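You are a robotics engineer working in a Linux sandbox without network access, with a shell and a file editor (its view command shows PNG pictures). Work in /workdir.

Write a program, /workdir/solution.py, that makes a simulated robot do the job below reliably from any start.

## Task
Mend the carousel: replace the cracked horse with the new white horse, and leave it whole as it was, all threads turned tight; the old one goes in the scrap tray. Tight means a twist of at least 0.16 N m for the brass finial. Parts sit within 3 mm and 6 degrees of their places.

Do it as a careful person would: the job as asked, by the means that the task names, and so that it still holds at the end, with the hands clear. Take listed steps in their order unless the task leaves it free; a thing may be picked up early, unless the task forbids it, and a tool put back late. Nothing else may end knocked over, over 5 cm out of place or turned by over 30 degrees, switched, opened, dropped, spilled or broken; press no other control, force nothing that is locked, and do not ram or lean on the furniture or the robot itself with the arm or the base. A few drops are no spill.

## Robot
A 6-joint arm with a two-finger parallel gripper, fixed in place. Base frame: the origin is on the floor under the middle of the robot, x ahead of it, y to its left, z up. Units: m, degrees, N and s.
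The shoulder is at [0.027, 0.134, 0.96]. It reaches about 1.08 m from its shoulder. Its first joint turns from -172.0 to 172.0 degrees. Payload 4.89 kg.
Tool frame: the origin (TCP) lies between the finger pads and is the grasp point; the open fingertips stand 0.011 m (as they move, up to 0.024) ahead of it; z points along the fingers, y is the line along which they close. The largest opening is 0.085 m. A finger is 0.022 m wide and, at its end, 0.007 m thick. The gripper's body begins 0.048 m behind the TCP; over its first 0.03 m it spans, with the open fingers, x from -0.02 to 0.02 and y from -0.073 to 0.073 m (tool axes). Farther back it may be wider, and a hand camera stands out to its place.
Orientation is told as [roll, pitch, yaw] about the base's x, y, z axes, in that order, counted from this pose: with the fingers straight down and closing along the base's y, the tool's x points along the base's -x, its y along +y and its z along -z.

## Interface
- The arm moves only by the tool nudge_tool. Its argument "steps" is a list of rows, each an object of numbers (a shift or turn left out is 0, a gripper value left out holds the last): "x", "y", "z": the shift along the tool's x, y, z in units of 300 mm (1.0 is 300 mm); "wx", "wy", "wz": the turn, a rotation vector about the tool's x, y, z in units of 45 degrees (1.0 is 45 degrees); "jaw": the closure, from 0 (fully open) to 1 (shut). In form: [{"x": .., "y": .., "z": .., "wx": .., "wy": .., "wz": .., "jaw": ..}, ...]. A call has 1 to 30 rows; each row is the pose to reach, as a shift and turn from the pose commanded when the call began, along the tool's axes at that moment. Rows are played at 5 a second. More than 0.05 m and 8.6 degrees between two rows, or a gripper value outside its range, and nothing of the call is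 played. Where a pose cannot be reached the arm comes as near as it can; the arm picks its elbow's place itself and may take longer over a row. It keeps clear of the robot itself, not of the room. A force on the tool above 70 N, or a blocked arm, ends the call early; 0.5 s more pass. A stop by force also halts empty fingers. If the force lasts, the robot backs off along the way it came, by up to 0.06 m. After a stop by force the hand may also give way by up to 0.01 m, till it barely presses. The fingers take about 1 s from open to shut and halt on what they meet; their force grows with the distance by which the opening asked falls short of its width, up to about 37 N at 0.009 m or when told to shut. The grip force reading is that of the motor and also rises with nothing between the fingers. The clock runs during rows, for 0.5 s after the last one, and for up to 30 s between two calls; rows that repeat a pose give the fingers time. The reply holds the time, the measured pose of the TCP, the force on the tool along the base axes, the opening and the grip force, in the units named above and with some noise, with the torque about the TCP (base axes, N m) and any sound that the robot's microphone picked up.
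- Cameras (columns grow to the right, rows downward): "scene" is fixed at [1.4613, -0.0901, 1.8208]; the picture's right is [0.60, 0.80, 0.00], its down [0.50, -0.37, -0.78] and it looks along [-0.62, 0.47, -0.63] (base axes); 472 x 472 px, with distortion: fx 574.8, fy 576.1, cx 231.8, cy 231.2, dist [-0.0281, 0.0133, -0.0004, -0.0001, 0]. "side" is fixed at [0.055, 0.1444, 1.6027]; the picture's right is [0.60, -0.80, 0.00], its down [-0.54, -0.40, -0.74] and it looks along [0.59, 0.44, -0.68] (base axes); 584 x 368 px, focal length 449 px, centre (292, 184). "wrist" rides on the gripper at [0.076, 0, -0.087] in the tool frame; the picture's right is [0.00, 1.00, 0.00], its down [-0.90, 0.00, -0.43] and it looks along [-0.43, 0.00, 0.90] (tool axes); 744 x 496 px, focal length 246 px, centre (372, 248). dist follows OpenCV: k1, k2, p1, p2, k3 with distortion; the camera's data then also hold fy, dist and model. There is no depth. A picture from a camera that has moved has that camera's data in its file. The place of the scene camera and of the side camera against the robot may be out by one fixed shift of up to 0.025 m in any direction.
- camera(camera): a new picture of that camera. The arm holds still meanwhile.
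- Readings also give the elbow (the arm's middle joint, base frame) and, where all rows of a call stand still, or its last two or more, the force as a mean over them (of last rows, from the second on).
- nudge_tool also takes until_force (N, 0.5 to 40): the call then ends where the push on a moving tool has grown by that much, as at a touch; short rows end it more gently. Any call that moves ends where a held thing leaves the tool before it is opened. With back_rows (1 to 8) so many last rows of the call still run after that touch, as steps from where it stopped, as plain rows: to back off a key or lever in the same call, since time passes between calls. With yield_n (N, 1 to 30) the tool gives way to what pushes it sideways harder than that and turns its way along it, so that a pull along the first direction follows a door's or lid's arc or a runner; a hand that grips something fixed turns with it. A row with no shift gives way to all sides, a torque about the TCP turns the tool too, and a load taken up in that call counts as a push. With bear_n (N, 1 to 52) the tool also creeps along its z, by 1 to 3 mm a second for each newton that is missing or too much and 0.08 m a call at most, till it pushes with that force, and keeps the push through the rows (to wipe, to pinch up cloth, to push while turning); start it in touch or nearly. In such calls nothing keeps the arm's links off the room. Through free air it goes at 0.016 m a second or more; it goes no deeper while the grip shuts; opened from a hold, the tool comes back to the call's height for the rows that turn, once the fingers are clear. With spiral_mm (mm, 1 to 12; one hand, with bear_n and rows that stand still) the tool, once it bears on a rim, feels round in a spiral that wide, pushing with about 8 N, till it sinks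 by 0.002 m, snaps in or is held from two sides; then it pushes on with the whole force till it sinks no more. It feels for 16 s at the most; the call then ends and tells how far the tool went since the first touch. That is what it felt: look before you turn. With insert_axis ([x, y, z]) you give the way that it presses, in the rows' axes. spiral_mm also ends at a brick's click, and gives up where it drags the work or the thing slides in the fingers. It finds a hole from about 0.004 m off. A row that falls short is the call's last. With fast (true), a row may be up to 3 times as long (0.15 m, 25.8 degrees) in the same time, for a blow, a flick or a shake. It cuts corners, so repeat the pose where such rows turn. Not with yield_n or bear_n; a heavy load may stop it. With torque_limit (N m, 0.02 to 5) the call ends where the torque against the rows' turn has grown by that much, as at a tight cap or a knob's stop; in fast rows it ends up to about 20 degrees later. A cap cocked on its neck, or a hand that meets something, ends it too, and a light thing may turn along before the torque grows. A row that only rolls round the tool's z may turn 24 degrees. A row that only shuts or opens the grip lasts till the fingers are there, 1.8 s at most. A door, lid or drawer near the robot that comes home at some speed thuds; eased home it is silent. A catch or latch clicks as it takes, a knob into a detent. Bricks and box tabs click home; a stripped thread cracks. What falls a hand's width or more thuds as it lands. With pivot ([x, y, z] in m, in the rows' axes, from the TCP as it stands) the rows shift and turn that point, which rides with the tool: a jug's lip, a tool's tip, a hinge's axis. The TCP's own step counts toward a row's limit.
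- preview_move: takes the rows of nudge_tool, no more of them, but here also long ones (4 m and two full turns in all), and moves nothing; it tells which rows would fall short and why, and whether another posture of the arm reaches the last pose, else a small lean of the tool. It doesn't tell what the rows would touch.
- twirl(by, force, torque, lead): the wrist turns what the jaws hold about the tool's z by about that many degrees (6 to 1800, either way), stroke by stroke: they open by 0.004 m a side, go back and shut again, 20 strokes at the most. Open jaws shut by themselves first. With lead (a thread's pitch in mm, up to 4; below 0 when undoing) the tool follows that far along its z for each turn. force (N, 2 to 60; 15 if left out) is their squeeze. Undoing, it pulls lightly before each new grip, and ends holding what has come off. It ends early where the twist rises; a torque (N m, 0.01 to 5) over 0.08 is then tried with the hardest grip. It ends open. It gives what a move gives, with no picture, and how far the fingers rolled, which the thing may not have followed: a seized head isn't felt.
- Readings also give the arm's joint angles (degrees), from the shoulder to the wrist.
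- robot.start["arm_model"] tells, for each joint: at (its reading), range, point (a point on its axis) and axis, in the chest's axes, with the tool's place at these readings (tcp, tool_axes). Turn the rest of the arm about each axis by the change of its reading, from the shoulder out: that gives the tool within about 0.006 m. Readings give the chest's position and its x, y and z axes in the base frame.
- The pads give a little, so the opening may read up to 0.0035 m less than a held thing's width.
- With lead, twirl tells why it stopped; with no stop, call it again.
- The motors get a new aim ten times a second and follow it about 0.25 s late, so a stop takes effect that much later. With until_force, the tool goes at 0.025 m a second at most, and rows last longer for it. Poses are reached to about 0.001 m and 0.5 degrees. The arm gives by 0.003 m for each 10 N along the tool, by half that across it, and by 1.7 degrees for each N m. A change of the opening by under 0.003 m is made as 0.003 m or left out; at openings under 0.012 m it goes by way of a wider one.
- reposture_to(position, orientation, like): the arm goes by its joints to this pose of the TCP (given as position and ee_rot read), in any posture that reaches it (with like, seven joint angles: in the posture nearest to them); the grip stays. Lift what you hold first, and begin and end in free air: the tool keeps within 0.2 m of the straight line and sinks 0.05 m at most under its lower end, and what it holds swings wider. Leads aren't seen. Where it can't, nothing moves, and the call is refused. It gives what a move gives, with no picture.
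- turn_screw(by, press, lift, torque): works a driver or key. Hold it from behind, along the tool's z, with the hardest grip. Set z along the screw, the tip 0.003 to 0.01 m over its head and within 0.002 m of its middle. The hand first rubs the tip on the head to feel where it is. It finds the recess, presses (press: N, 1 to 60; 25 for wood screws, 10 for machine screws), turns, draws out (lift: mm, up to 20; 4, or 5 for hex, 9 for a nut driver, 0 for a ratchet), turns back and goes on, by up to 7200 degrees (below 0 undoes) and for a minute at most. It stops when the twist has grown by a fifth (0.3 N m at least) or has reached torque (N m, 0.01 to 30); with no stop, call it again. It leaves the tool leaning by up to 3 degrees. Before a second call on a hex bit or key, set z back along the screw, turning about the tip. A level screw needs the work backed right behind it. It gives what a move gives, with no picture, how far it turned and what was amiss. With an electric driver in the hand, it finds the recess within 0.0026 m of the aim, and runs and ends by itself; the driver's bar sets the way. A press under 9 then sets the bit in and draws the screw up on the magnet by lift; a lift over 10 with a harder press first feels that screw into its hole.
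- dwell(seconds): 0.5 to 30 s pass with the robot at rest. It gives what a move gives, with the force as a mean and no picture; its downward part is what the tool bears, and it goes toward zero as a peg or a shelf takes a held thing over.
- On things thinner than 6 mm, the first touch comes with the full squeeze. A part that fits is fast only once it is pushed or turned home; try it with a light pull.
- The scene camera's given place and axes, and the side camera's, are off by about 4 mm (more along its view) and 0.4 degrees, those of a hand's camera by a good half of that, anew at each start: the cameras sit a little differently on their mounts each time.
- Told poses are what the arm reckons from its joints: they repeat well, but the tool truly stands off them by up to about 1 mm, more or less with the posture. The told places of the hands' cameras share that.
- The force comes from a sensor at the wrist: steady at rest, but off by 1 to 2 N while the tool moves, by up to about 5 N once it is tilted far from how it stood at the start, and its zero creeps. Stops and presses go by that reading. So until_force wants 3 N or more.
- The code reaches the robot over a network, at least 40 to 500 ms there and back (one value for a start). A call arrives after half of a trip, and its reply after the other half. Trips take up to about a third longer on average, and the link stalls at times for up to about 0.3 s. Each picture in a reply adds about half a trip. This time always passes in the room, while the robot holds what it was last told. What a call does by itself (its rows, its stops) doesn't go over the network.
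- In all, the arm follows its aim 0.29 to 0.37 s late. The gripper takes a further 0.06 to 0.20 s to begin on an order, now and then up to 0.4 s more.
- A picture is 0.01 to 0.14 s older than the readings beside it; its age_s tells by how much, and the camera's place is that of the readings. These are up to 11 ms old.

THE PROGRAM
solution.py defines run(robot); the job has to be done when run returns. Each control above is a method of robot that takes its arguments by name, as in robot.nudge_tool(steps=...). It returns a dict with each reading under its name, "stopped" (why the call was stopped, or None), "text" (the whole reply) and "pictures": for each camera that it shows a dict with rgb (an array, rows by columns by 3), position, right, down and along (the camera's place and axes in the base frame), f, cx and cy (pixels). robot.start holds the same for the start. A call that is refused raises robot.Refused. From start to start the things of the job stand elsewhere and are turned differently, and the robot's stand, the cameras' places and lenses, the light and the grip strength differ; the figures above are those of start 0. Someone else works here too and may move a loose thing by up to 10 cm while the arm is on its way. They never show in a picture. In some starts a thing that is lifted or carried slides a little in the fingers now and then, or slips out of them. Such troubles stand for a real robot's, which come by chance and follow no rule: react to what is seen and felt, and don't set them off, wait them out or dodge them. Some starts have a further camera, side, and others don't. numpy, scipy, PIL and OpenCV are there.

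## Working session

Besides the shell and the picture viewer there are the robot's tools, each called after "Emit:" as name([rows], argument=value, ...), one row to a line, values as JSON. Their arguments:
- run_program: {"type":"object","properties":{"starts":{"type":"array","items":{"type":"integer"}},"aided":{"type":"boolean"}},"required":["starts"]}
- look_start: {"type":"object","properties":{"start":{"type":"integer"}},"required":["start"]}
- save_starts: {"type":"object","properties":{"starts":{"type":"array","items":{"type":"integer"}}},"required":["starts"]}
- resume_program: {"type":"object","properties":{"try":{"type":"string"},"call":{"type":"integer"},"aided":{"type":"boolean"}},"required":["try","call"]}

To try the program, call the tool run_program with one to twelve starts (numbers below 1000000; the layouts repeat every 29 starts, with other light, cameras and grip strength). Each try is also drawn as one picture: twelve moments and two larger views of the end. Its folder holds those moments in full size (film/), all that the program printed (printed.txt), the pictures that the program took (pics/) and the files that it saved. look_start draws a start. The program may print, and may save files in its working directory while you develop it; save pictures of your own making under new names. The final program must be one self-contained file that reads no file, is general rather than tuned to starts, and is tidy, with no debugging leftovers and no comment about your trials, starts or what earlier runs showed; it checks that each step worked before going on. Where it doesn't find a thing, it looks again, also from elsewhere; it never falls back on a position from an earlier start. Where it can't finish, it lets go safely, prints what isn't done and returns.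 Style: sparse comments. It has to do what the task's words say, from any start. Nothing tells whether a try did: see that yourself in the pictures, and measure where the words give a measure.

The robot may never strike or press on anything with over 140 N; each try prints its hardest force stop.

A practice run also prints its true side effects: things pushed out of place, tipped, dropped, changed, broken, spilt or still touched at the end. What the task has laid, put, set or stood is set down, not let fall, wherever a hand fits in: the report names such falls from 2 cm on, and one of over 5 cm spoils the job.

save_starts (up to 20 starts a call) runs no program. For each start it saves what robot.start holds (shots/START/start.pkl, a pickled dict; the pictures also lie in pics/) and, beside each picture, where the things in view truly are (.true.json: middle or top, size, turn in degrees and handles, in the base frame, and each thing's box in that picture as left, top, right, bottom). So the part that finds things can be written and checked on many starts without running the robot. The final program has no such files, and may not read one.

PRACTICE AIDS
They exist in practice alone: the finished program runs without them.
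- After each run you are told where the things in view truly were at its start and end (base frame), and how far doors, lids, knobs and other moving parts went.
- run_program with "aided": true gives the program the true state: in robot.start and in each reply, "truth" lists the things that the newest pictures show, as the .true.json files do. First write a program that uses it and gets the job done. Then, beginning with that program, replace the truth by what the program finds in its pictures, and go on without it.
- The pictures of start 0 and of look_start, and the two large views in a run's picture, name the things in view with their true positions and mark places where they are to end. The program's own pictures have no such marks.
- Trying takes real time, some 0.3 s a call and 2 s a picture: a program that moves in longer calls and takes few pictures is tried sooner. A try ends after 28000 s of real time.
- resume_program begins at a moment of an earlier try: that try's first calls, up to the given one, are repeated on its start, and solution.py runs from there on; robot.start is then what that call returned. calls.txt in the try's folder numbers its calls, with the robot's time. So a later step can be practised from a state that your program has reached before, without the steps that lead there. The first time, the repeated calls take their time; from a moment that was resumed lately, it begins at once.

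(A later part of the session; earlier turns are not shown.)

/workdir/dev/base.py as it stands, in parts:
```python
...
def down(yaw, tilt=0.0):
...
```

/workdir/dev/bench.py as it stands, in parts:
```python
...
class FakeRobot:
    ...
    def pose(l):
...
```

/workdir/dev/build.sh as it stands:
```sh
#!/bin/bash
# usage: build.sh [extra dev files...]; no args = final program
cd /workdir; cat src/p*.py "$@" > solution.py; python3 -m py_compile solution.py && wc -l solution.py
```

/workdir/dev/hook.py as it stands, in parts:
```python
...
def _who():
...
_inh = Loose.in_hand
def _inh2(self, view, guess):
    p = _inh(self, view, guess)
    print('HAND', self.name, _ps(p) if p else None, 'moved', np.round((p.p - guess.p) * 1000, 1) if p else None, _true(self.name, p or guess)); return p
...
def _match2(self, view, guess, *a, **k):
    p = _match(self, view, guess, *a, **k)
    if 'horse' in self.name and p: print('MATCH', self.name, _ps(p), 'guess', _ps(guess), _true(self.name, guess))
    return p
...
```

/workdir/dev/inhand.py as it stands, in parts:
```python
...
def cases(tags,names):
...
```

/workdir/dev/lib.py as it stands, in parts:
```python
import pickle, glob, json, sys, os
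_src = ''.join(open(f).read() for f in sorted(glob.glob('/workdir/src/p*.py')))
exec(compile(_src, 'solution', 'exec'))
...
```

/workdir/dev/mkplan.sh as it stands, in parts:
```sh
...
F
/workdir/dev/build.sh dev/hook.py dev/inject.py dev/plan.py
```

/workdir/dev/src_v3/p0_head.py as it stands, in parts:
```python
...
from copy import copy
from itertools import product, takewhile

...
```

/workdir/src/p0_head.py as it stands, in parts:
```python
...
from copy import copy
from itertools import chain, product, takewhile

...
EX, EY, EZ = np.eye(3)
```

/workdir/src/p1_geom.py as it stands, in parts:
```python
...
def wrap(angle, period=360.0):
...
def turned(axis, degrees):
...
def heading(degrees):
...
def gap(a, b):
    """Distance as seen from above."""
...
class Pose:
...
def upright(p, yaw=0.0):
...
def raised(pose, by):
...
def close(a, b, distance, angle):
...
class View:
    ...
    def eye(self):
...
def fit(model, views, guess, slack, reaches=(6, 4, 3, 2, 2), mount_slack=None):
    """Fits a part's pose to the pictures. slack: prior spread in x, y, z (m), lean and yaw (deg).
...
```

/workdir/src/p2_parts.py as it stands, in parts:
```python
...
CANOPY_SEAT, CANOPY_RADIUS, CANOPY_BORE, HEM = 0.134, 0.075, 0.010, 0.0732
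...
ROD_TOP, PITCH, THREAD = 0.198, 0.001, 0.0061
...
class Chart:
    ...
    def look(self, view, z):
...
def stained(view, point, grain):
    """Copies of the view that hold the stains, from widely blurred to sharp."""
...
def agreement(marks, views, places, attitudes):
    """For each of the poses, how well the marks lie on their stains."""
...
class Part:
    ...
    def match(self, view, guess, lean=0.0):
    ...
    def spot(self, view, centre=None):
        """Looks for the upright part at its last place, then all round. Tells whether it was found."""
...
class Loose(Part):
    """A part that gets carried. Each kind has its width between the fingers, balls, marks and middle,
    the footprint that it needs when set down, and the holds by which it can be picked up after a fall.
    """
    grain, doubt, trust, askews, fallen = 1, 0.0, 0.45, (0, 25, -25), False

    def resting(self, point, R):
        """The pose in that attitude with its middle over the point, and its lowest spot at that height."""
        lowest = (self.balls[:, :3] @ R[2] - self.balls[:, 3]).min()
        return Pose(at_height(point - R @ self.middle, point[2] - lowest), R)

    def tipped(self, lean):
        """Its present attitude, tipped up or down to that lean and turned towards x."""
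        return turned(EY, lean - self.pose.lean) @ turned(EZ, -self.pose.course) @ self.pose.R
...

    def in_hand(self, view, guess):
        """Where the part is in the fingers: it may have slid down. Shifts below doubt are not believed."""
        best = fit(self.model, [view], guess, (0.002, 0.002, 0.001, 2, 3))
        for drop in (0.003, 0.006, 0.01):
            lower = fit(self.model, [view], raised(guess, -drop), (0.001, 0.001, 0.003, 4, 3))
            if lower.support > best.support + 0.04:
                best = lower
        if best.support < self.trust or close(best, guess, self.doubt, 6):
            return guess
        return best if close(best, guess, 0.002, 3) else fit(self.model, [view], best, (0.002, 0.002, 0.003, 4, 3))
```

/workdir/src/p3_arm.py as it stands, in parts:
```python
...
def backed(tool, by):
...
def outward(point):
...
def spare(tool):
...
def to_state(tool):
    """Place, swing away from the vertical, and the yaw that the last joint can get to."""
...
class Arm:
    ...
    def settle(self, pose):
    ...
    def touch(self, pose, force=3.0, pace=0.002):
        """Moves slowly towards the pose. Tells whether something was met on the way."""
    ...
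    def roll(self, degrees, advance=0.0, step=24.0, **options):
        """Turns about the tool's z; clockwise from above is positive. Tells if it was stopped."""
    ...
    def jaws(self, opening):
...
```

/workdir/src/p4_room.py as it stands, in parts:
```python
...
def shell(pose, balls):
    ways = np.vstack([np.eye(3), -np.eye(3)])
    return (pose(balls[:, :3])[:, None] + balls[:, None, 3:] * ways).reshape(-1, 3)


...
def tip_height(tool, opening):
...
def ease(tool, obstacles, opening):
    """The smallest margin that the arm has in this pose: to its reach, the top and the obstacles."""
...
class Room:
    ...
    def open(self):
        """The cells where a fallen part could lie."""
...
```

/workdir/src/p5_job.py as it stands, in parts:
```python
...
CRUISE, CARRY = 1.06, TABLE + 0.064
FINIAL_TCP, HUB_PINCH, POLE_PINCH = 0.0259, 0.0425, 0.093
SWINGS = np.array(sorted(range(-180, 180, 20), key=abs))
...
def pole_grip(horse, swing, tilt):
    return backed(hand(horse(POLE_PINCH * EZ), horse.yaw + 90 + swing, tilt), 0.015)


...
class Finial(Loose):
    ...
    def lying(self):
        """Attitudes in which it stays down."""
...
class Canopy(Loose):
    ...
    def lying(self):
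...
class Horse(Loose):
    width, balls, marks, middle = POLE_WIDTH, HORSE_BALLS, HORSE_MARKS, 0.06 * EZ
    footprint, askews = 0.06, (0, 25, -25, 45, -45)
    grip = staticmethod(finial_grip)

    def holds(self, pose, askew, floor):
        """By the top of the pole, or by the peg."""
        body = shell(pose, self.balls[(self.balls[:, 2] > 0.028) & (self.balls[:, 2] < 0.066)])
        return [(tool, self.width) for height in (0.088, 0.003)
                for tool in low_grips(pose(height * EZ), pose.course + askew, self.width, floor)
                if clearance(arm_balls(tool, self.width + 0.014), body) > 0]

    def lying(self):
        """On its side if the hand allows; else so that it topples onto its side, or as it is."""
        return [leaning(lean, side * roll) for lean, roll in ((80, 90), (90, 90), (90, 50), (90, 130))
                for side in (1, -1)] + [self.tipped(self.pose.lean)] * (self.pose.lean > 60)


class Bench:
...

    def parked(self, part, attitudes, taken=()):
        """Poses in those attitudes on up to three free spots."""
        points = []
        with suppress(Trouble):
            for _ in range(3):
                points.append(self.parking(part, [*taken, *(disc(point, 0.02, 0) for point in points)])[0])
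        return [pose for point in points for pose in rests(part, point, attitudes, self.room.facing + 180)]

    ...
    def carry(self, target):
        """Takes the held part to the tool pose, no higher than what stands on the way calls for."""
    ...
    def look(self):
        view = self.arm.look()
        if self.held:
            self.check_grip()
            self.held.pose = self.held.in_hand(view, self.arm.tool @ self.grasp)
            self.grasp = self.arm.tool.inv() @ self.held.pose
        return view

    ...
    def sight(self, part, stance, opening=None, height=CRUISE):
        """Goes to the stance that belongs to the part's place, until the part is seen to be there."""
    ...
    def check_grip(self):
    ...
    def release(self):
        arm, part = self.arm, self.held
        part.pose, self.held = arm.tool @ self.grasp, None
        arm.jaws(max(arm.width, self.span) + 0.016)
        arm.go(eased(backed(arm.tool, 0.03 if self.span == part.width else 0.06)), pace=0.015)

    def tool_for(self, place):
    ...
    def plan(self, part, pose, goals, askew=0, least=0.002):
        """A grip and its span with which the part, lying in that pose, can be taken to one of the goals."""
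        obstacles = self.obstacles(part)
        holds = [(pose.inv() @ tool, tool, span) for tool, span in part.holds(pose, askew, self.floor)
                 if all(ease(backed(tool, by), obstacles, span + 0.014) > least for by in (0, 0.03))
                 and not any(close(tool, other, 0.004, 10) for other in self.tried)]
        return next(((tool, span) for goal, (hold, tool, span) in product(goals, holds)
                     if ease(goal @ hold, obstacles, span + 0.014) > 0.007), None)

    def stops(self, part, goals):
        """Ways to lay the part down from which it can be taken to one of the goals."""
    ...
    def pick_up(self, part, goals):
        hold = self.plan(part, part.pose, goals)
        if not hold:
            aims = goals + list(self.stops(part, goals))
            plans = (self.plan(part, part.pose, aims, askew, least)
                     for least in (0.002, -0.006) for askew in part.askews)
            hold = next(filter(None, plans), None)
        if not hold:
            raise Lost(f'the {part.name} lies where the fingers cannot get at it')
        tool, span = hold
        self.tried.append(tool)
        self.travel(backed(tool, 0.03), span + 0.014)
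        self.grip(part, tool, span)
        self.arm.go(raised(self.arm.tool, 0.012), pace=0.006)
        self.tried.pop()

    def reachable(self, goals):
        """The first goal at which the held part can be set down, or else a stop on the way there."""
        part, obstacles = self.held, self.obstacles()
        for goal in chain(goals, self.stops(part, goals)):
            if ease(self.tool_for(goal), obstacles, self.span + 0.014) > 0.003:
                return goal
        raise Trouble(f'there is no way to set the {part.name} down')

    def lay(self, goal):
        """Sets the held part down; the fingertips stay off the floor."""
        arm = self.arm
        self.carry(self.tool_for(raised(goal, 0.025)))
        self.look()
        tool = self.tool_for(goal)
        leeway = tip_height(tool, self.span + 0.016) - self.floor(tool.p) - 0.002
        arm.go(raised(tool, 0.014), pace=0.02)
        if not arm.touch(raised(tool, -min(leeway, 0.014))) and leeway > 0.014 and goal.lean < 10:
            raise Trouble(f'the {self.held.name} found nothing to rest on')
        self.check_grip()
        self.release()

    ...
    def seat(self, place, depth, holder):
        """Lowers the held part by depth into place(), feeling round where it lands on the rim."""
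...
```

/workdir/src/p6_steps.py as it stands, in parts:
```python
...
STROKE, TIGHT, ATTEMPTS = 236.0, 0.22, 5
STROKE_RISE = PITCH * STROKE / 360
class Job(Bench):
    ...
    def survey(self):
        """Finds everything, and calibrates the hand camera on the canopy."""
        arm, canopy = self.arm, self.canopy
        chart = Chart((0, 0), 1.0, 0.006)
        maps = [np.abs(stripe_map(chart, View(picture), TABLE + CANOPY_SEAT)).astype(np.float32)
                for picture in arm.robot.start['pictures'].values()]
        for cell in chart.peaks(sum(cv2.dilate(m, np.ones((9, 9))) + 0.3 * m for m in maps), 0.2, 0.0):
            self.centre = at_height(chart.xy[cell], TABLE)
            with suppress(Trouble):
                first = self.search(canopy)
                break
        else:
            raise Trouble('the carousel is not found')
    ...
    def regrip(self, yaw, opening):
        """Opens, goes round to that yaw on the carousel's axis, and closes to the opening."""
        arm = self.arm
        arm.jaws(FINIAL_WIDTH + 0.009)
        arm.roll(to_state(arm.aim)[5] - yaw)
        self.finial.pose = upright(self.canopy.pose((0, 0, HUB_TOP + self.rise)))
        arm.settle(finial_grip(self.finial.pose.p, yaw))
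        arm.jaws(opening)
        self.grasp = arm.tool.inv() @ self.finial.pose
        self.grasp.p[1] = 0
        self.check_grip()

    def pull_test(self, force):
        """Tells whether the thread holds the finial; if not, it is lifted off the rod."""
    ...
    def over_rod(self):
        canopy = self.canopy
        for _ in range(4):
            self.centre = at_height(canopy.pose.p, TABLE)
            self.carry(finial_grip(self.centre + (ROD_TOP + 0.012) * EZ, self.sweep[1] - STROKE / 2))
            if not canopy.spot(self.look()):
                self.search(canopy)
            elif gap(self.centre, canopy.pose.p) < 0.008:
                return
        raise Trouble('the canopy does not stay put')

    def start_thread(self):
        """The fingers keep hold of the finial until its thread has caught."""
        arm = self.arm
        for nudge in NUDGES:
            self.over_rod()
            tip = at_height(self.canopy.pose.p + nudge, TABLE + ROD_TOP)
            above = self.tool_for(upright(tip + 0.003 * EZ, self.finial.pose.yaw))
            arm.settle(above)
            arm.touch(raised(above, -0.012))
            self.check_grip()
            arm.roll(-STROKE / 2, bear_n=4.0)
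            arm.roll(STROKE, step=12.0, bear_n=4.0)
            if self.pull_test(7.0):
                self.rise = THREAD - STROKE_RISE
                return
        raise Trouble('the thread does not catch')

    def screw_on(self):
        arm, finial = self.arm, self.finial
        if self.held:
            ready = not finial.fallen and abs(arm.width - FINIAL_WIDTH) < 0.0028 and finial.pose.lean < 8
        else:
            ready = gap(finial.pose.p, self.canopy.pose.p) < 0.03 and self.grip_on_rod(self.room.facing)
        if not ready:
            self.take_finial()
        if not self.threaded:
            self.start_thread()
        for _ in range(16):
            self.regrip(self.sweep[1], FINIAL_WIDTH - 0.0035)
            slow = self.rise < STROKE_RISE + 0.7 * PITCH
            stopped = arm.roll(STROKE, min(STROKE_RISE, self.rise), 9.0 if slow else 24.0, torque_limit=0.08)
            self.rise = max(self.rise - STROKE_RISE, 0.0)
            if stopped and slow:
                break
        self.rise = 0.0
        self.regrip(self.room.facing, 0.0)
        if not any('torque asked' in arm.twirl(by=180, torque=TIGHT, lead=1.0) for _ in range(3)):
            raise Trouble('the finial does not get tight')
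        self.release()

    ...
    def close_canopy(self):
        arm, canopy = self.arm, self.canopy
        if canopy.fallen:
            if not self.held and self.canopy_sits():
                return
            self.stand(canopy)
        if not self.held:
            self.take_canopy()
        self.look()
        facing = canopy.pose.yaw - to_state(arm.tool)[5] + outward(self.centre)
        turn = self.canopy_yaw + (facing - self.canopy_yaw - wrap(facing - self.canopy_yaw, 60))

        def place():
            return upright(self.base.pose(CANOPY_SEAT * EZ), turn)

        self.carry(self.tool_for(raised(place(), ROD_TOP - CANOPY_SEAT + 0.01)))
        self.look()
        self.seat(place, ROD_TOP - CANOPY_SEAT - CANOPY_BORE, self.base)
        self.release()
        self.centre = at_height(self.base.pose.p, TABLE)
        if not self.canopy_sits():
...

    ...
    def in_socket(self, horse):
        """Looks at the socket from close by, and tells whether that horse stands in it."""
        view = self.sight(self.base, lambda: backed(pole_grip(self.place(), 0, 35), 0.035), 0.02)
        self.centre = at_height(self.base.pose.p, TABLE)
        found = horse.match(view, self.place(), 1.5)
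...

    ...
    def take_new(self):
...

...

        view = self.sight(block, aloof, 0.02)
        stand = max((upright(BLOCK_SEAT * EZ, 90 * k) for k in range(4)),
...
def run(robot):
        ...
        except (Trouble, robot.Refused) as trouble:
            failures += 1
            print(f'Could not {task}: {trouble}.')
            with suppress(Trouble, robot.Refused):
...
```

```bash
cd /workdir; cat > dev/inhand2.py <<'E'
from dev.inhand import *
import time
def in_hand(self, view, guess, pinch):
    best = fit(self.model, [view], guess, (0.002, 0.002, 0.001, 2, 3))
    for swings in ([np.zeros(3)], 9 * heading(np.arange(0, 360, 60))):
        for swing, drop in product(swings, (0.003, 0.006, 0.01, 0.013)):
            slid = Pose(pinch, turned(swing, 1)) @ Pose(guess.p - drop * EZ - pinch, guess.R)
            slid = fit(self.model, [view], slid, (0.001, 0.001, 0.003, 4, 3) if not swing.any() else (0.003, 0.003, 0.002, 3, 4))
            if slid.support > best.support + 0.04:
                best = slid
        if best.support > 0.65: break
    if best.support < self.trust or close(best, guess, self.doubt, 6):
        return guess
    return best if close(best, guess, 0.002, 3) else fit(self.model, [view], best, (0.002, 0.002, 0.003, 4, 3))
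C=cases(sys.argv[1].split(','),sys.argv[2].split(',')); print(len(C)); S=[]
for c in C:
    part=PARTS[c['name']]; v=V(c['run'],c['v']); t=time.time()
    p=in_hand(part,v,c['guess'],c['tool'](0.02*EZ)); e=(p(MID[c['name']]*EZ)-c['true'])*1000; sup=getattr(p,'support',-1)
    S.append((sup,np.linalg.norm(e),abs(p.lean-c['tilt'])))
    if np.linalg.norm(e)>3.5 or c['tilt']>3 or p.lean>3 or 0<sup<0.65: print(c['run'],c['v'],c['name'],'err',np.round(e),'lean %.0f tilt %.0f yaw %.0f %.0f sup %.2f %.1fs'%(p.lean,c['tilt'],p.yaw,c['yaw'],sup,time.time()-t))
S=np.array(S); print(np.round(np.percentile(S[S[:,0]>0],[1,5,50,95,99],axis=0),2))
E
python3 -m dev.inhand2 016,018,020,021,022,025 'new horse,cracked horse' | awk 'NR<12 || NR%3==0'
```

```text
251
016_start8 v16 cracked horse err [-1.  1.  0.] lean 10 tilt 9 yaw -0 -1 sup 0.88 0.4s
025_start40 v25 new horse err [-5. -5. 13.] lean 1 tilt 9 yaw -10 -14 sup -1.00 0.4s
025_start40 v26 new horse err [-5. -4. 14.] lean 1 tilt 10 yaw -10 -16 sup -1.00 0.4s
025_start40 v27 new horse err [-5. -5. 14.] lean 1 tilt 11 yaw -10 -16 sup -1.00 0.4s
025_start40 v28 new horse err [-5. -5. 14.] lean 1 tilt 11 yaw -10 -16 sup -1.00 0.4s
025_start40 v29 new horse err [-5. -6. 14.] lean 1 tilt 10 yaw -10 -16 sup -1.00 0.4s
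025_start40 v30 new horse err [-4. -6. 14.] lean 1 tilt 10 yaw -10 -16 sup -1.00 0.4s
025_start40 v31 new horse err [-4. -6. 13.] lean 1 tilt 12 yaw -9 -15 sup -1.00 0.4s
025_start40 v32 new horse err [-3. -5.  3.] lean 2 tilt 12 yaw -11 -15 sup 0.51 0.4s
025_start40 v33 new horse err [-3. -3.  3.] lean 3 tilt 10 yaw -10 -14 sup 0.50 0.4s
025_start40 v34 new horse err [-4. -6. 13.] lean 1 tilt 11 yaw -8 -14 sup -1.00 0.4s
025_start40 v37 new horse err [-3. -6. 13.] lean 2 tilt 11 yaw -8 -14 sup -1.00 0.4s
025_start40 v40 new horse err [-2.  3. -1.] lean 7 tilt 10 yaw -6 -13 sup 0.54 0.4s
025_start40 v43 new horse err [-4. -7. 14.] lean 4 tilt 10 yaw -9 -15 sup -1.00 0.4s
025_start40 v46 new horse err [-4. -8. 13.] lean 3 tilt 11 yaw -9 -14 sup -1.00 0.4s
025_start40 v49 new horse err [-2. -0. -1.] lean 11 tilt 12 yaw -15 -14 sup 0.83 0.4s
025_start40 v52 new horse err [-1. -0. -2.] lean 12 tilt 12 yaw -14 -14 sup 0.87 0.4s
025_start40 v55 new horse err [-1. -0. -2.] lean 11 tilt 11 yaw -14 -14 sup 0.88 0.3s
025_start40 v58 new horse err [-3. -4.  2.] lean 11 tilt 13 yaw -12 -13 sup 0.56 0.4s
[[0.5  0.53 0.05]
 [0.91 2.57 1.13]
```

```bash
cd /workdir; python3 - <<'E'
s=open('dev/inhand2.py').read()
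a=s.index('def in_hand'); b=s.index('C=cases')
s=s[:a]+'''def swung(self, view, guess, pinch):
    rng = np.random.default_rng(0)
    swings = Rotation.from_rotvec(rng.normal(0, (9, 9, 4), (6000, 3)), True).as_matrix()
    hanging = guess.p - pinch - rng.uniform(0, 0.015, (6000, 1)) * EZ
    places, attitudes = pinch + np.einsum('nij,nj->ni', swings, hanging), swings @ guess.R
    score = agreement(self.marks, [list(stained(view, guess(self.middle), self.grain))[2]], places, attitudes)
    return [Pose(places[k], attitudes[k]) for k in np.argsort(-score)[:12]]
def in_hand(self, view, guess, pinch):
    best = fit(self.model, [view], guess, (0.002, 0.002, 0.001, 2, 3))
    for starts in (lambda: [raised(guess, -drop) for drop in (0.003, 0.006, 0.01)], lambda: swung(self, view, guess, pinch)):
        for slid in starts():
            slid = fit(self.model, [view], slid, (0.001, 0.001, 0.003, 4, 3))
            if slid.support > best.support + 0.04:
                best = slid
        if best.support > 0.65: break
    if best.support < self.trust or close(best, guess, self.doubt, 6):
        return guess
    return best if close(best, guess, 0.002, 3) else fit(self.model, [view], best, (0.002, 0.002, 0.003, 4, 3))
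'''+s[b:]
open('dev/inhand2.py','w').write(s)
E
python3 -m dev.inhand2 016,018,020,021,022,025 'new horse,cracked horse' | awk 'NR<12 || NR%3==0'
```

```text
251
016_start8 v16 cracked horse err [-1.  1.  0.] lean 10 tilt 9 yaw -0 -1 sup 0.88 0.3s
020_start11 v16 cracked horse err [-2. -3.  0.] lean 7 tilt 0 yaw -5 -10 sup 0.50 0.3s
025_start40 v25 new horse err [-1. -1. -2.] lean 9 tilt 9 yaw -14 -14 sup 0.84 0.3s
025_start40 v26 new horse err [-1.  0. -1.] lean 9 tilt 10 yaw -16 -16 sup 0.91 0.3s
025_start40 v27 new horse err [-5. -5. 14.] lean 1 tilt 11 yaw -10 -16 sup -1.00 0.3s
025_start40 v28 new horse err [-5. -5. 14.] lean 1 tilt 11 yaw -10 -16 sup -1.00 0.3s
025_start40 v29 new horse err [-5. -6. 14.] lean 1 tilt 10 yaw -10 -16 sup -1.00 0.3s
025_start40 v30 new horse err [-4. -6. 14.] lean 1 tilt 10 yaw -10 -16 sup -1.00 0.3s
025_start40 v31 new horse err [-4. -6. 13.] lean 1 tilt 12 yaw -9 -15 sup -1.00 0.3s
025_start40 v32 new horse err [-3. -5.  3.] lean 2 tilt 12 yaw -11 -15 sup 0.51 0.3s
025_start40 v33 new horse err [-3. -3.  3.] lean 3 tilt 10 yaw -10 -14 sup 0.50 0.3s
025_start40 v36 new horse err [-4. -4.  3.] lean 1 tilt 12 yaw -10 -15 sup 0.49 0.3s
025_start40 v39 new horse err [-3. -6. 14.] lean 4 tilt 10 yaw -8 -14 sup -1.00 0.3s
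025_start40 v42 new horse err [-4. -7. 14.] lean 4 tilt 10 yaw -9 -15 sup -1.00 0.3s
025_start40 v45 new horse err [-3. -5.  4.] lean 4 tilt 10 yaw -10 -15 sup 0.45 0.3s
025_start40 v48 new horse err [-1. -1. -1.] lean 11 tilt 11 yaw -15 -14 sup 0.79 0.3s
025_start40 v51 new horse err [-3. -8. 14.] lean 3 tilt 11 yaw -9 -14 sup -1.00 0.3s
025_start40 v54 new horse err [-3. -8. 13.] lean 3 tilt 12 yaw -9 -15 sup -1.00 0.3s
025_start40 v57 new horse err [-4. -9. 13.] lean 2 tilt 13 yaw -9 -14 sup -1.00 0.3s
025_start40 v60 new horse err [-4. -9. 13.] lean 3 tilt 14 yaw -8 -13 sup -1.00 0.3s
 [0.85 1.52 0.44]
```

```bash
cd /workdir; python3 - <<'E'
s=open('dev/inhand2.py').read()
a=s.index('def swung'); b=s.index('C=cases')
s=s[:a]+'''def in_hand(self, view, guess, pinch):
    best = fit(self.model, [view], guess, (0.002, 0.002, 0.001, 2, 3))
    for swings, slack in (((0,), 0.001), ((-10, -5, 0, 5, 10), 0.003)):
        for x, y, drop in product(swings, swings, (0.003, 0.006, 0.01, 0.013)):
            slid = Pose(pinch, turned((x, y, 0), 1)) @ Pose(guess.p - drop * EZ - pinch, guess.R)
            slid = fit(self.model, [view], slid, (slack, slack, 0.003, 4, 3))
            if slid.support > best.support + 0.04:
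                best = slid
        if best.support > 0.65: break
    if best.support < self.trust or close(best, guess, self.doubt, 6):
        return guess
    return best if close(best, guess, 0.002, 3) else fit(self.model, [view], best, (0.002, 0.002, 0.003, 4, 3))
'''+s[b:]
open('dev/inhand2.py','w').write(s)
E
python3 -m dev.inhand2 016,018,020,021,022,025 'new horse,cracked horse' | awk 'NR<8 || NR%4==0'; python3 -m dev.inhand2 018,019,020,021,022,025 'canopy'; python3 -m dev.inhand2 018,019,020,021,022,025 'finial'
```

```text
251
016_start8 v16 cracked horse err [-1.  1.  0.] lean 9 tilt 9 yaw -0 -1 sup 0.89 1.3s
025_start40 v25 new horse err [-1. -1. -2.] lean 9 tilt 9 yaw -14 -14 sup 0.83 1.2s
025_start40 v26 new horse err [-1. -0. -1.] lean 9 tilt 10 yaw -16 -16 sup 0.89 1.3s
025_start40 v27 new horse err [-1.  0.  3.] lean 6 tilt 11 yaw -12 -16 sup 0.48 1.2s
025_start40 v28 new horse err [-3. -6.  4.] lean 2 tilt 11 yaw -11 -16 sup 0.46 1.2s
025_start40 v29 new horse err [-1. -2.  4.] lean 6 tilt 10 yaw -12 -16 sup 0.53 1.2s
025_start40 v30 new horse err [-1. -3.  5.] lean 8 tilt 10 yaw -13 -16 sup 0.47 1.2s
025_start40 v34 new horse err [-1. -0. -1.] lean 10 tilt 11 yaw -14 -14 sup 0.84 1.2s
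025_start40 v38 new horse err [-1. -1. -1.] lean 8 tilt 10 yaw -14 -14 sup 0.75 1.2s
025_start40 v42 new horse err [-1. -2.  5.] lean 13 tilt 10 yaw -7 -15 sup 0.49 1.2s
025_start40 v46 new horse err [-2. -3.  6.] lean 5 tilt 11 yaw -11 -14 sup 0.47 1.3s
025_start40 v50 new horse err [-2. -4.  8.] lean 7 tilt 12 yaw -11 -15 sup 0.49 1.2s
025_start40 v54 new horse err [-2. -5.  8.] lean 7 tilt 12 yaw -10 -15 sup 0.50 1.2s
025_start40 v58 new horse err [-3. -5.  4.] lean 6 tilt 13 yaw -9 -13 sup 0.51 1.2s
 [0.5  0.71 0.14]
233
[[0.7  0.27 0.04]
 [0.71 0.37 0.06]
 [0.76 0.89 0.21]
 [0.78 2.16 0.58]
 [0.8  2.62 0.71]]
135
018_start10 v06 finial err [-1.  0. -6.] lean 13 tilt 0 yaw -124 -141 sup 0.60 0.7s
018_start17 v06 finial err [ -3.  -1. -11.] lean 10 tilt 0 yaw -124 -177 sup 0.59 0.7s
018_start6 v06 finial err [ 0. -0. -2.] lean 6 tilt 0 yaw -124 -138 sup 0.61 0.7s
018_start7 v06 finial err [ 2. -3. -2.] lean 16 tilt 0 yaw -124 -151 sup 0.66 0.7s
018_start9 v06 finial err [ 1. -1. -2.] lean 5 tilt 0 yaw -124 -141 sup 0.58 0.7s
019_start13 v06 finial err [ 3.  1. -6.] lean 3 tilt 0 yaw 0 -167 sup 0.58 0.7s
019_start19 v07 finial err [-0. -0. -3.] lean 0 tilt 5 yaw -0 169 sup -1.00 0.7s
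019_start19 v39 finial err [-0.  1. -6.] lean 3 tilt 0 yaw -83 170 sup 0.45 0.7s
019_start2 v38 finial err [ 2.  0. -5.] lean 10 tilt 0 yaw 164 -148 sup 0.57 0.7s
019_start21 v37 finial err [ 1.  2. -5.] lean 7 tilt 0 yaw 74 -117 sup 0.67 0.7s
019_start4 v07 finial err [-2. -1.  1.] lean 9 tilt 0 yaw -0 179 sup 0.77 0.7s
020_start0 v06 finial err [ 1.  1. -9.] lean 10 tilt 0 yaw -0 176 sup 0.58 0.7s
020_start11 v39 finial err [-1. -1. -4.] lean 11 tilt 0 yaw -124 -170 sup 0.60 0.7s
020_start11 v41 finial err [-1.  1. -3.] lean 4 tilt 0 yaw -124 -170 sup 0.68 0.7s
020_start13 v06 finial err [ 1. -1. -2.] lean 4 tilt 0 yaw -0 -165 sup 0.58 0.7s
020_start13 v37 finial err [-1. -1. -3.] lean 11 tilt 0 yaw -75 -165 sup 0.63 0.7s
020_start2 v37 finial err [ -1.   2. -11.] lean 14 tilt 0 yaw 136 -152 sup 0.61 0.7s
020_start21 v06 finial err [-0.  1. -2.] lean 6 tilt 0 yaw -0 -115 sup 0.53 0.7s
020_start21 v37 finial err [ 1.  1. -5.] lean 10 tilt 0 yaw 156 -116 sup 0.60 0.7s
020_start22 v06 finial err [-1.  2. -5.] lean 10 tilt 0 yaw -0 163 sup 0.60 0.7s
020_start4 v07 finial err [-1. -2.  3.] lean 1 tilt 1 yaw -0 -179 sup 0.85 0.0s
020_start4 v38 finial err [-0.  1. -5.] lean 10 tilt 0 yaw 20 -179 sup 0.55 0.7s
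020_start9 v06 finial err [-1. -1. -2.] lean 13 tilt 0 yaw -1 -138 sup 0.67 0.7s
021_start1 v60 finial err [  3.   4. -11.] lean 5 tilt 0 yaw -116 -150 sup 0.61 0.7s
021_start10 v06 finial err [ 2.  1. -6.] lean 8 tilt 0 yaw 0 -138 sup 0.67 0.7s
021_start10 v56 finial err [ 1.  2. -6.] lean 2 tilt 0 yaw 34 -148 sup 0.65 0.7s
021_start12 v46 finial err [ 1. -2. -1.] lean 11 tilt 0 yaw 106 -145 sup 0.67 0.7s
021_start14 v06 finial err [-2. -1. -4.] lean 12 tilt 0 yaw -1 -158 sup 0.62 0.7s
021_start14 v51 finial err [-1. -2.  0.] lean 6 tilt 0 yaw 130 -157 sup 0.57 0.7s
021_start15 v06 finial err [ 1.  0. -5.] lean 8 tilt 0 yaw 0 -144 sup 0.55 0.7s
021_start15 v46 finial err [ 0.  3. -6.] lean 2 tilt 0 yaw 102 -145 sup 0.71 0.7s
021_start5 v06 finial err [ 0.  1. -6.] lean 6 tilt 0 yaw -0 -149 sup 0.72 0.7s
022_start10 v06 finial err [ 2.  1. -0.] lean 11 tilt 0 yaw -124 -140 sup 0.67 0.7s
022_start16 v06 finial err [-0. -2. -5.] lean 11 tilt 0 yaw -124 -156 sup 0.63 0.7s
022_start17 v06 finial err [-2.  1. -8.] lean 13 tilt 0 yaw -123 -180 sup 0.61 0.7s
022_start19 v06 finial err [ 2.  1. -1.] lean 13 tilt 0 yaw -124 169 sup 0.63 0.7s
022_start23 v06 finial err [-3. -1. -9.] lean 10 tilt 0 yaw -124 -165 sup 0.61 0.7s
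025_start30 v06 finial err [ 2. -2. -0.] lean 11 tilt 0 yaw 117 91 sup 0.67 0.7s
025_start30 v37 finial err [-0.  2. -6.] lean 3 tilt 0 yaw -159 70 sup 0.58 0.7s
025_start34 v06 finial err [-1.  2. -6.] lean 3 tilt 1 yaw 118 93 sup 0.68 0.7s
025_start36 v06 finial err [-1.  2. -4.] lean 7 tilt 0 yaw 118 91 sup 0.62 0.7s
025_start40 v06 finial err [-0. -1. -2.] lean 4 tilt 0 yaw 118 72 sup 0.48 0.7s
025_start40 v96 finial err [ 1. -0. -6.] lean 10 tilt 0 yaw -77 92 sup 0.61 0.7s
025_start42 v37 finial err [ 0.  2. -6.] lean 4 tilt 0 yaw -131 103 sup 0.54 0.7s
025_start44 v06 finial err [-2. -2. -2.] lean 14 tilt 0 yaw 118 96 sup 0.67 0.7s
025_start44 v37 finial err [-1. -2. -1.] lean 13 tilt 1 yaw -148 96 sup 0.68 0.7s
025_start46 v07 finial err [-2.  0.  1.] lean 10 tilt 0 yaw 60 4 sup 0.73 0.7s
025_start46 v37 finial err [ 1. -3.  2.] lean 11 tilt 0 yaw -74 63 sup 0.75 0.7s
025_start48 v37 finial err [ 0. -1. -2.] lean 10 tilt 0 yaw -19 52 sup 0.59 0.7s
[[ 0.47  1.22  0.25]
 [ 0.54  1.84  0.65]
 [ 0.62  4.24  9.21]
 [ 0.8  10.3  13.78]
 [ 0.85 11.53 14.92]]
```

```bash
cd /workdir; cat > dev/ed.py <<'E'
def sub(f,a,b):
    f='/workdir/src/'+{0:'p0_head',1:'p1_geom',2:'p2_parts',3:'p3_arm',4:'p4_room',5:'p5_job',6:'p6_steps'}[f]+'.py'
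    s=open(f).read(); assert s.count(a)==1,(f,s.count(a),a); open(f,'w').write(s.replace(a,b))
E
python3 - <<'E'
from dev.ed import sub
sub(2,'''    grain, doubt, trust, askews, fallen = 1, 0.0, 0.45, (0, 25, -25), False
''','''    grain, doubt, trust, sways, askews, fallen = 1, 0.0, 0.45, (0,), (0, 25, -25), False
''')
sub(2,'''    def in_hand(self, view, guess):
        """Where the part is in the fingers: it may have slid down. Shifts below doubt are not believed."""
        best = fit(self.model, [view], guess, (0.002, 0.002, 0.001, 2, 3))
        for drop in (0.003, 0.006, 0.01):
            lower = fit(self.model, [view], raised(guess, -drop), (0.001, 0.001, 0.003, 4, 3))
            if lower.support > best.support + 0.04:
                best = lower
''','''    def in_hand(self, view, guess, pinch):
        """Where the part is in the fingers: it may have slid and swayed. Shifts below doubt are not believed."""
        best = fit(self.model, [view], guess, (0.002, 0.002, 0.001, 2, 3))
        for sways, slack in (((0,), 0.001), (self.sways, 0.003)):
            for x, y, drop in product(sways, sways, (0.003, 0.006, 0.01, 0.013)):
                slid = Pose(pinch, turned((x, y, 0), 1)) @ Pose(guess.p - drop * EZ - pinch, guess.R)
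                slid = fit(self.model, [view], slid, (slack, slack, 0.003, 4, 3))
                if slid.support > best.support + 0.04:
                    best = slid
            if best.support > 0.65:
                break
''')
sub(2,"    grain, doubt, trust, sways, askews, fallen = 1, 0.0, 0.45, (0,), (0, 25, -25), False","    grain, doubt, trust, sways, askews, fallen = 1, 0.0, 0.45, (), (0, 25, -25), False")
sub(5,"    footprint, askews = 0.06, (0, 25, -25, 45, -45)\n","    footprint, trust, sways, askews = 0.06, 0.57, (-10, -5, 0, 5, 10), (0, 25, -25, 45, -45)\n")
sub(5,"self.held.in_hand(view, self.arm.tool @ self.grasp)","self.held.in_hand(view, self.arm.tool @ self.grasp, self.arm.tool(0.02 * EZ))")
sub(5,"0.0259, 0.0425, 0.093","0.0259, 0.0425, 0.086")
sub(5,"horse.yaw + 90 + swing, tilt), 0.015)","horse.yaw + 90 + swing, tilt), 0.018)")
sub(5,"arm.jaws(max(arm.width, self.span) + 0.016)","arm.jaws(max(arm.width, self.span) + 0.014)")
sub(5,"tip_height(tool, self.span + 0.016) - self.floor","tip_height(tool, self.span + 0.014) - self.floor")
sub(6,"backed(pole_grip(self.place(), 0, 35), 0.035), 0.02)","backed(pole_grip(self.place(), 0, 35), 0.035), 0.018)")
sub(6,"view = self.sight(block, aloof, 0.02)","view = self.sight(block, aloof, 0.018)")
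# pick-up fallback
sub(5,'''        """Poses in those attitudes on up to three free spots."""
        points = []
        with suppress(Trouble):
            for _ in range(3):''','''        """Poses in those attitudes on free spots."""
        points = []
        with suppress(Trouble):
            for _ in range(count):''')
sub(5,"def parked(self, part, attitudes, taken=()):","def parked(self, part, attitudes, taken=(), count=3):")
sub(5,'''        hold = self.plan(part, part.pose, goals)
        if not hold:
            aims = goals + list(self.stops(part, goals))
            plans = (self.plan(part, part.pose, aims, askew, least)
                     for least in (0.002, -0.006) for askew in part.askews)
''','''        hold = self.plan(part, part.pose, goals)
        if not hold:
            choices = goals + list(self.stops(part, goals)), self.parked(part, part.lying(), count=8)
            plans = (self.plan(part, part.pose, aims, askew, least)
                     for least, aims, askew in product((0.002, -0.006), choices, part.askews))
''')
sub(5,'''                 if all(ease(backed(tool, by), obstacles, span + 0.014) > least for by in (0, 0.03))
''','''                 if ease(tool, obstacles, span + 0.014) > least
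                 and ease(backed(tool, 0.03), obstacles, span + 0.014) > max(least, 0)
''')
sub(5,'''        """The first goal at which the held part can be set down, or else a stop on the way there."""
        part, obstacles = self.held, self.obstacles()
        for goal in chain(goals, self.stops(part, goals)):
            if ease(self.tool_for(goal), obstacles, self.span + 0.014) > 0.003:
                return goal
''','''        """The first goal at which the held part can be set down, or else a stop on the way there, or any spot."""
        part, obstacles = self.held, self.obstacles()

        def choices():
            yield from goals
            yield from self.stops(part, goals)
            yield from self.parked(part, part.lying(), count=8)

        for goal in choices():
            if ease(self.tool_for(goal), obstacles, self.span + 0.014) > 0.003:
                return goal
''')
sub(0,"from itertools import chain, product, takewhile","from itertools import product, takewhile")
sub(5,'''    ways = np.vstack([np.eye(3), -np.eye(3)])''','''    ways = np.vstack([np.eye(3), -np.eye(3)])''') if False else None
# ease may be slightly negative
# threads
sub(6,'''            above = self.tool_for(upright(tip + 0.003 * EZ, self.finial.pose.yaw))
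            arm.settle(above)
            arm.touch(raised(above, -0.012))
            self.check_grip()
            arm.roll(-STROKE / 2, bear_n=4.0)
            arm.roll(STROKE, step=12.0, bear_n=4.0)
            if self.pull_test(7.0):
                self.rise = THREAD - STROKE_RISE
                return
''','''            above = self.tool_for(upright(tip + 0.01 * EZ, self.finial.pose.yaw))
            arm.settle(above)
            arm.touch(raised(above, -0.019))
            self.check_grip()
            arm.roll(STROKE / 2, step=12.0, bear_n=3.0)
            if self.pull_test(5.0):
                self.rise = THREAD - STROKE_RISE / 2
                return
''')
sub(6,'''        arm.roll(to_state(arm.aim)[5] - yaw)
        self.finial.pose''','''        arm.roll(to_state(arm.aim)[5] - yaw)
        seen = self.canopy.match(arm.look(), self.canopy.pose)
        if seen and gap(seen.p, self.canopy.pose.p) > 0.0015:
            self.canopy.pose = seen
        self.finial.pose''')
sub(6,"            self.rise = max(self.rise - STROKE_RISE, 0.0)\n","            self.rise = max(self.rise - PITCH * (self.sweep[1] - to_state(arm.tool)[5]) / 360, 0.0)\n")
sub(6,'''        facing = canopy.pose.yaw - to_state(arm.tool)[5] + outward(self.centre)
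        turn = self.canopy_yaw + (facing - self.canopy_yaw - wrap(facing - self.canopy_yaw, 60))

        def place():
            return upright(self.base.pose(CANOPY_SEAT * EZ), turn)

        self.carry(self.tool_for(raised(place(), ROD_TOP - CANOPY_SEAT + 0.01)))
        self.look()
        self.seat(place, ROD_TOP - CANOPY_SEAT - CANOPY_BORE, self.base)
''','''
        def above(yaw):
            return self.tool_for(upright(self.base.pose((ROD_TOP + 0.01) * EZ), yaw))

        # As it was if the arm can do that; else turned on by whole stripes.
        turn = max(self.canopy_yaw + 60 * np.array([0, 1, -1, 2, -2, 3]), key=lambda yaw: (
            abs(wrap(to_state(above(yaw))[5] - outward(self.centre))) < 80, min(spare(above(yaw)), 0.003)))
        self.carry(above(turn))
        self.look()
        self.seat(lambda: upright(self.base.pose(CANOPY_SEAT * EZ), turn), ROD_TOP - CANOPY_SEAT - CANOPY_BORE,
                  self.base)
''')
sub(6,"        arm, canopy = self.arm, self.canopy\n        if canopy.fallen:\n            if not self.held and","        canopy = self.canopy\n        if canopy.fallen:\n            if not self.held and")
sub(6,"            failures += 1\n","            failures += 3 if isinstance(trouble, Lost) else 1\n")
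s=open('dev/hook.py').read()
s=s.replace("def _inh2(self, view, guess):\n    p = _inh(self, view, guess)","def _inh2(self, view, guess, pinch):\n    p = _inh(self, view, guess, pinch)")
s=s.replace("    if 'horse' in self.name and p:","    if ('horse' in self.name or 'regrip' in _who()) and p:")
open('dev/hook.py','w').write(s)
E
dev/build.sh dev/hook.py; python3 dev/st.py 022_start16 14; grep -n "SIGHTINGS finial" runs/022_start16/printed.txt | cut -c1-200 | sed -n '1,16p'
```

```text
1978 solution.py
== 022_start16
74: lay finial 432,765,800 l0 c0
75: INJECT finial row 6 of 30 remove_finial.lay.carry.go [0.5602, 0.6537, 0.9905] 0
93: see finial v09 near 560,653,810: None  lNone cNone T 348,859,815 l0
128: Could not stand the finial up: the finial is not found.
147: lay canopy 552,780,800 l0 c0
166: see finial v33 near 560,653,810: 0.22 605,655,853 l74 c-173 T 348,859,815 l0
215: Could not stand the finial up: the finial is not found.
235: lay cracked horse 364,657,807 l80 c-46
249: see cracked horse v61 near 405,615,810: 0.81 398,622,811 l90 c-43 T 398,621,811 l90
319: see finial v75 near 560,653,810: 0.18 561,599,855 l172 c-159 T 348,859,815 l0
326: see finial v78 near 457,787,810: 0.58 349,858,815 l9 c-28 T 348,859,815 l0
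335: see finial v82 near 497,567,810: 0.23 567,604,848 l119 c76 T 348,859,815 l0
369: Could not screw the finial tight: the finial is not found.
...
604: Not done: screw the finial tight.
93:SIGHTINGS finial ['v09', 'v10', 'v11'] near [560. 653. 810.]   TRUE [0.348, 0.859, 0.815] yaw 75.0 tilt 0 z [0.8, 0.83]
100:SIGHTINGS finial ['v12', 'v13', 'v14'] near [457. 787. 810.] 0.31 [348. 857. 814.] lean 24 course -75 | 0.31 [348. 856. 814.] lean 26 course -74  TRUE [0.348, 0.859, 0.815] yaw 75.0 tilt 0 z [0.8,
109:SIGHTINGS finial ['v16', 'v17', 'v18'] near [497. 567. 810.]   TRUE [0.348, 0.859, 0.815] yaw 75.0 tilt 0 z [0.8, 0.83]
116:SIGHTINGS finial ['v19', 'v20', 'v21'] near [777. 607. 810.] 0.14 [814. 699. 861.] lean 48 course -104 | 0.09 [794. 553. 836.] lean 52 course -164  TRUE [0.348, 0.859, 0.815] yaw 75.0 tilt 0 z [0.
127:SIGHTINGS finial ['v24', 'v25', 'v26'] near [217. 567. 810.] 0.00 [349. 818. 818.] lean 48 course -70 | 0.00 [348. 834. 812.] lean 89 course 63  TRUE [0.348, 0.859, 0.815] yaw 75.0 tilt 0 z [0.8, 
166:SIGHTINGS finial ['v33', 'v34', 'v35'] near [560. 653. 810.] 0.22 [605. 655. 853.] lean 74 course -173 | 0.19 [606. 654. 853.] lean 162 course 82  TRUE [0.348, 0.859, 0.815] yaw 75.0 tilt 0 z [0.8
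173:SIGHTINGS finial ['v36', 'v37', 'v38'] near [614. 656. 810.] 0.21 [665. 603. 854.] lean 159 course -152 | 0.20 [343. 859. 805.] lean 121 course 149  TRUE [0.348, 0.859, 0.815] yaw 75.0 tilt 0 z [0
180:SIGHTINGS finial ['v39', 'v40', 'v41'] near [668. 604. 810.] 0.12 [618. 552. 853.] lean 153 course -132 | 0.09 [621. 550. 850.] lean 134 course -168  TRUE [0.348, 0.859, 0.815] yaw 75.0 tilt 0 z [
187:SIGHTINGS finial ['v42', 'v43', 'v44'] near [457. 787. 810.] 0.34 [348. 857. 814.] lean 24 course -77 | 0.33 [348. 856. 815.] lean 24 course -75  TRUE [0.348, 0.859, 0.815] yaw 75.0 tilt 0 z [0.8,
196:SIGHTINGS finial ['v46', 'v47', 'v48'] near [497. 567. 810.] 0.19 [622. 556. 849.] lean 118 course -140 | 0.19 [621. 556. 849.] lean 119 course -139  TRUE [0.348, 0.859, 0.815] yaw 75.0 tilt 0 z [
203:SIGHTINGS finial ['v49', 'v50', 'v51'] near [777. 607. 810.] 0.20 [667. 600. 855.] lean 67 course -90 | 0.19 [667. 600. 855.] lean 68 course -91  TRUE [0.348, 0.859, 0.815] yaw 75.0 tilt 0 z [0.8,
214:SIGHTINGS finial ['v54', 'v55', 'v56'] near [217. 567. 810.] 0.00 [349. 830. 815.] lean 82 course 55 | 0.00 [347. 833. 822.] lean 39 course 89  TRUE [0.348, 0.859, 0.815] yaw 75.0 tilt 0 z [0.8, 0
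319:SIGHTINGS finial ['v75', 'v76', 'v77'] near [560. 653. 810.] 0.18 [561. 599. 855.] lean 172 course -159 | 0.17 [561. 601. 857.] lean 47 course -173  TRUE [0.348, 0.859, 0.815] yaw 75.0 tilt 0 z [0
326:SIGHTINGS finial ['v78', 'v79', 'v80'] near [457. 787. 810.] 0.58 [349. 858. 815.] lean 9 course -28 | 0.52 [349. 858. 815.] lean 13 course -28  TRUE [0.348, 0.859, 0.815] yaw 75.0 tilt 0 z [0.8, 
335:SIGHTINGS finial ['v82', 'v83', 'v84'] near [497. 567. 810.] 0.23 [567. 604. 848.] lean 119 course 76 | 0.21 [567. 604. 848.] lean 116 course 74  TRUE [0.348, 0.859, 0.815] yaw 75.0 tilt 0 z [0.8,
342:SIGHTINGS finial ['v85', 'v86', 'v87'] near [565. 596. 810.] 0.24 [558. 603. 855.] lean 73 course 170 | 0.23 [602. 652. 856.] lean 73 course 172  TRUE [0.348, 0.859, 0.815] yaw 75.0 tilt 0 z [0.8,
```

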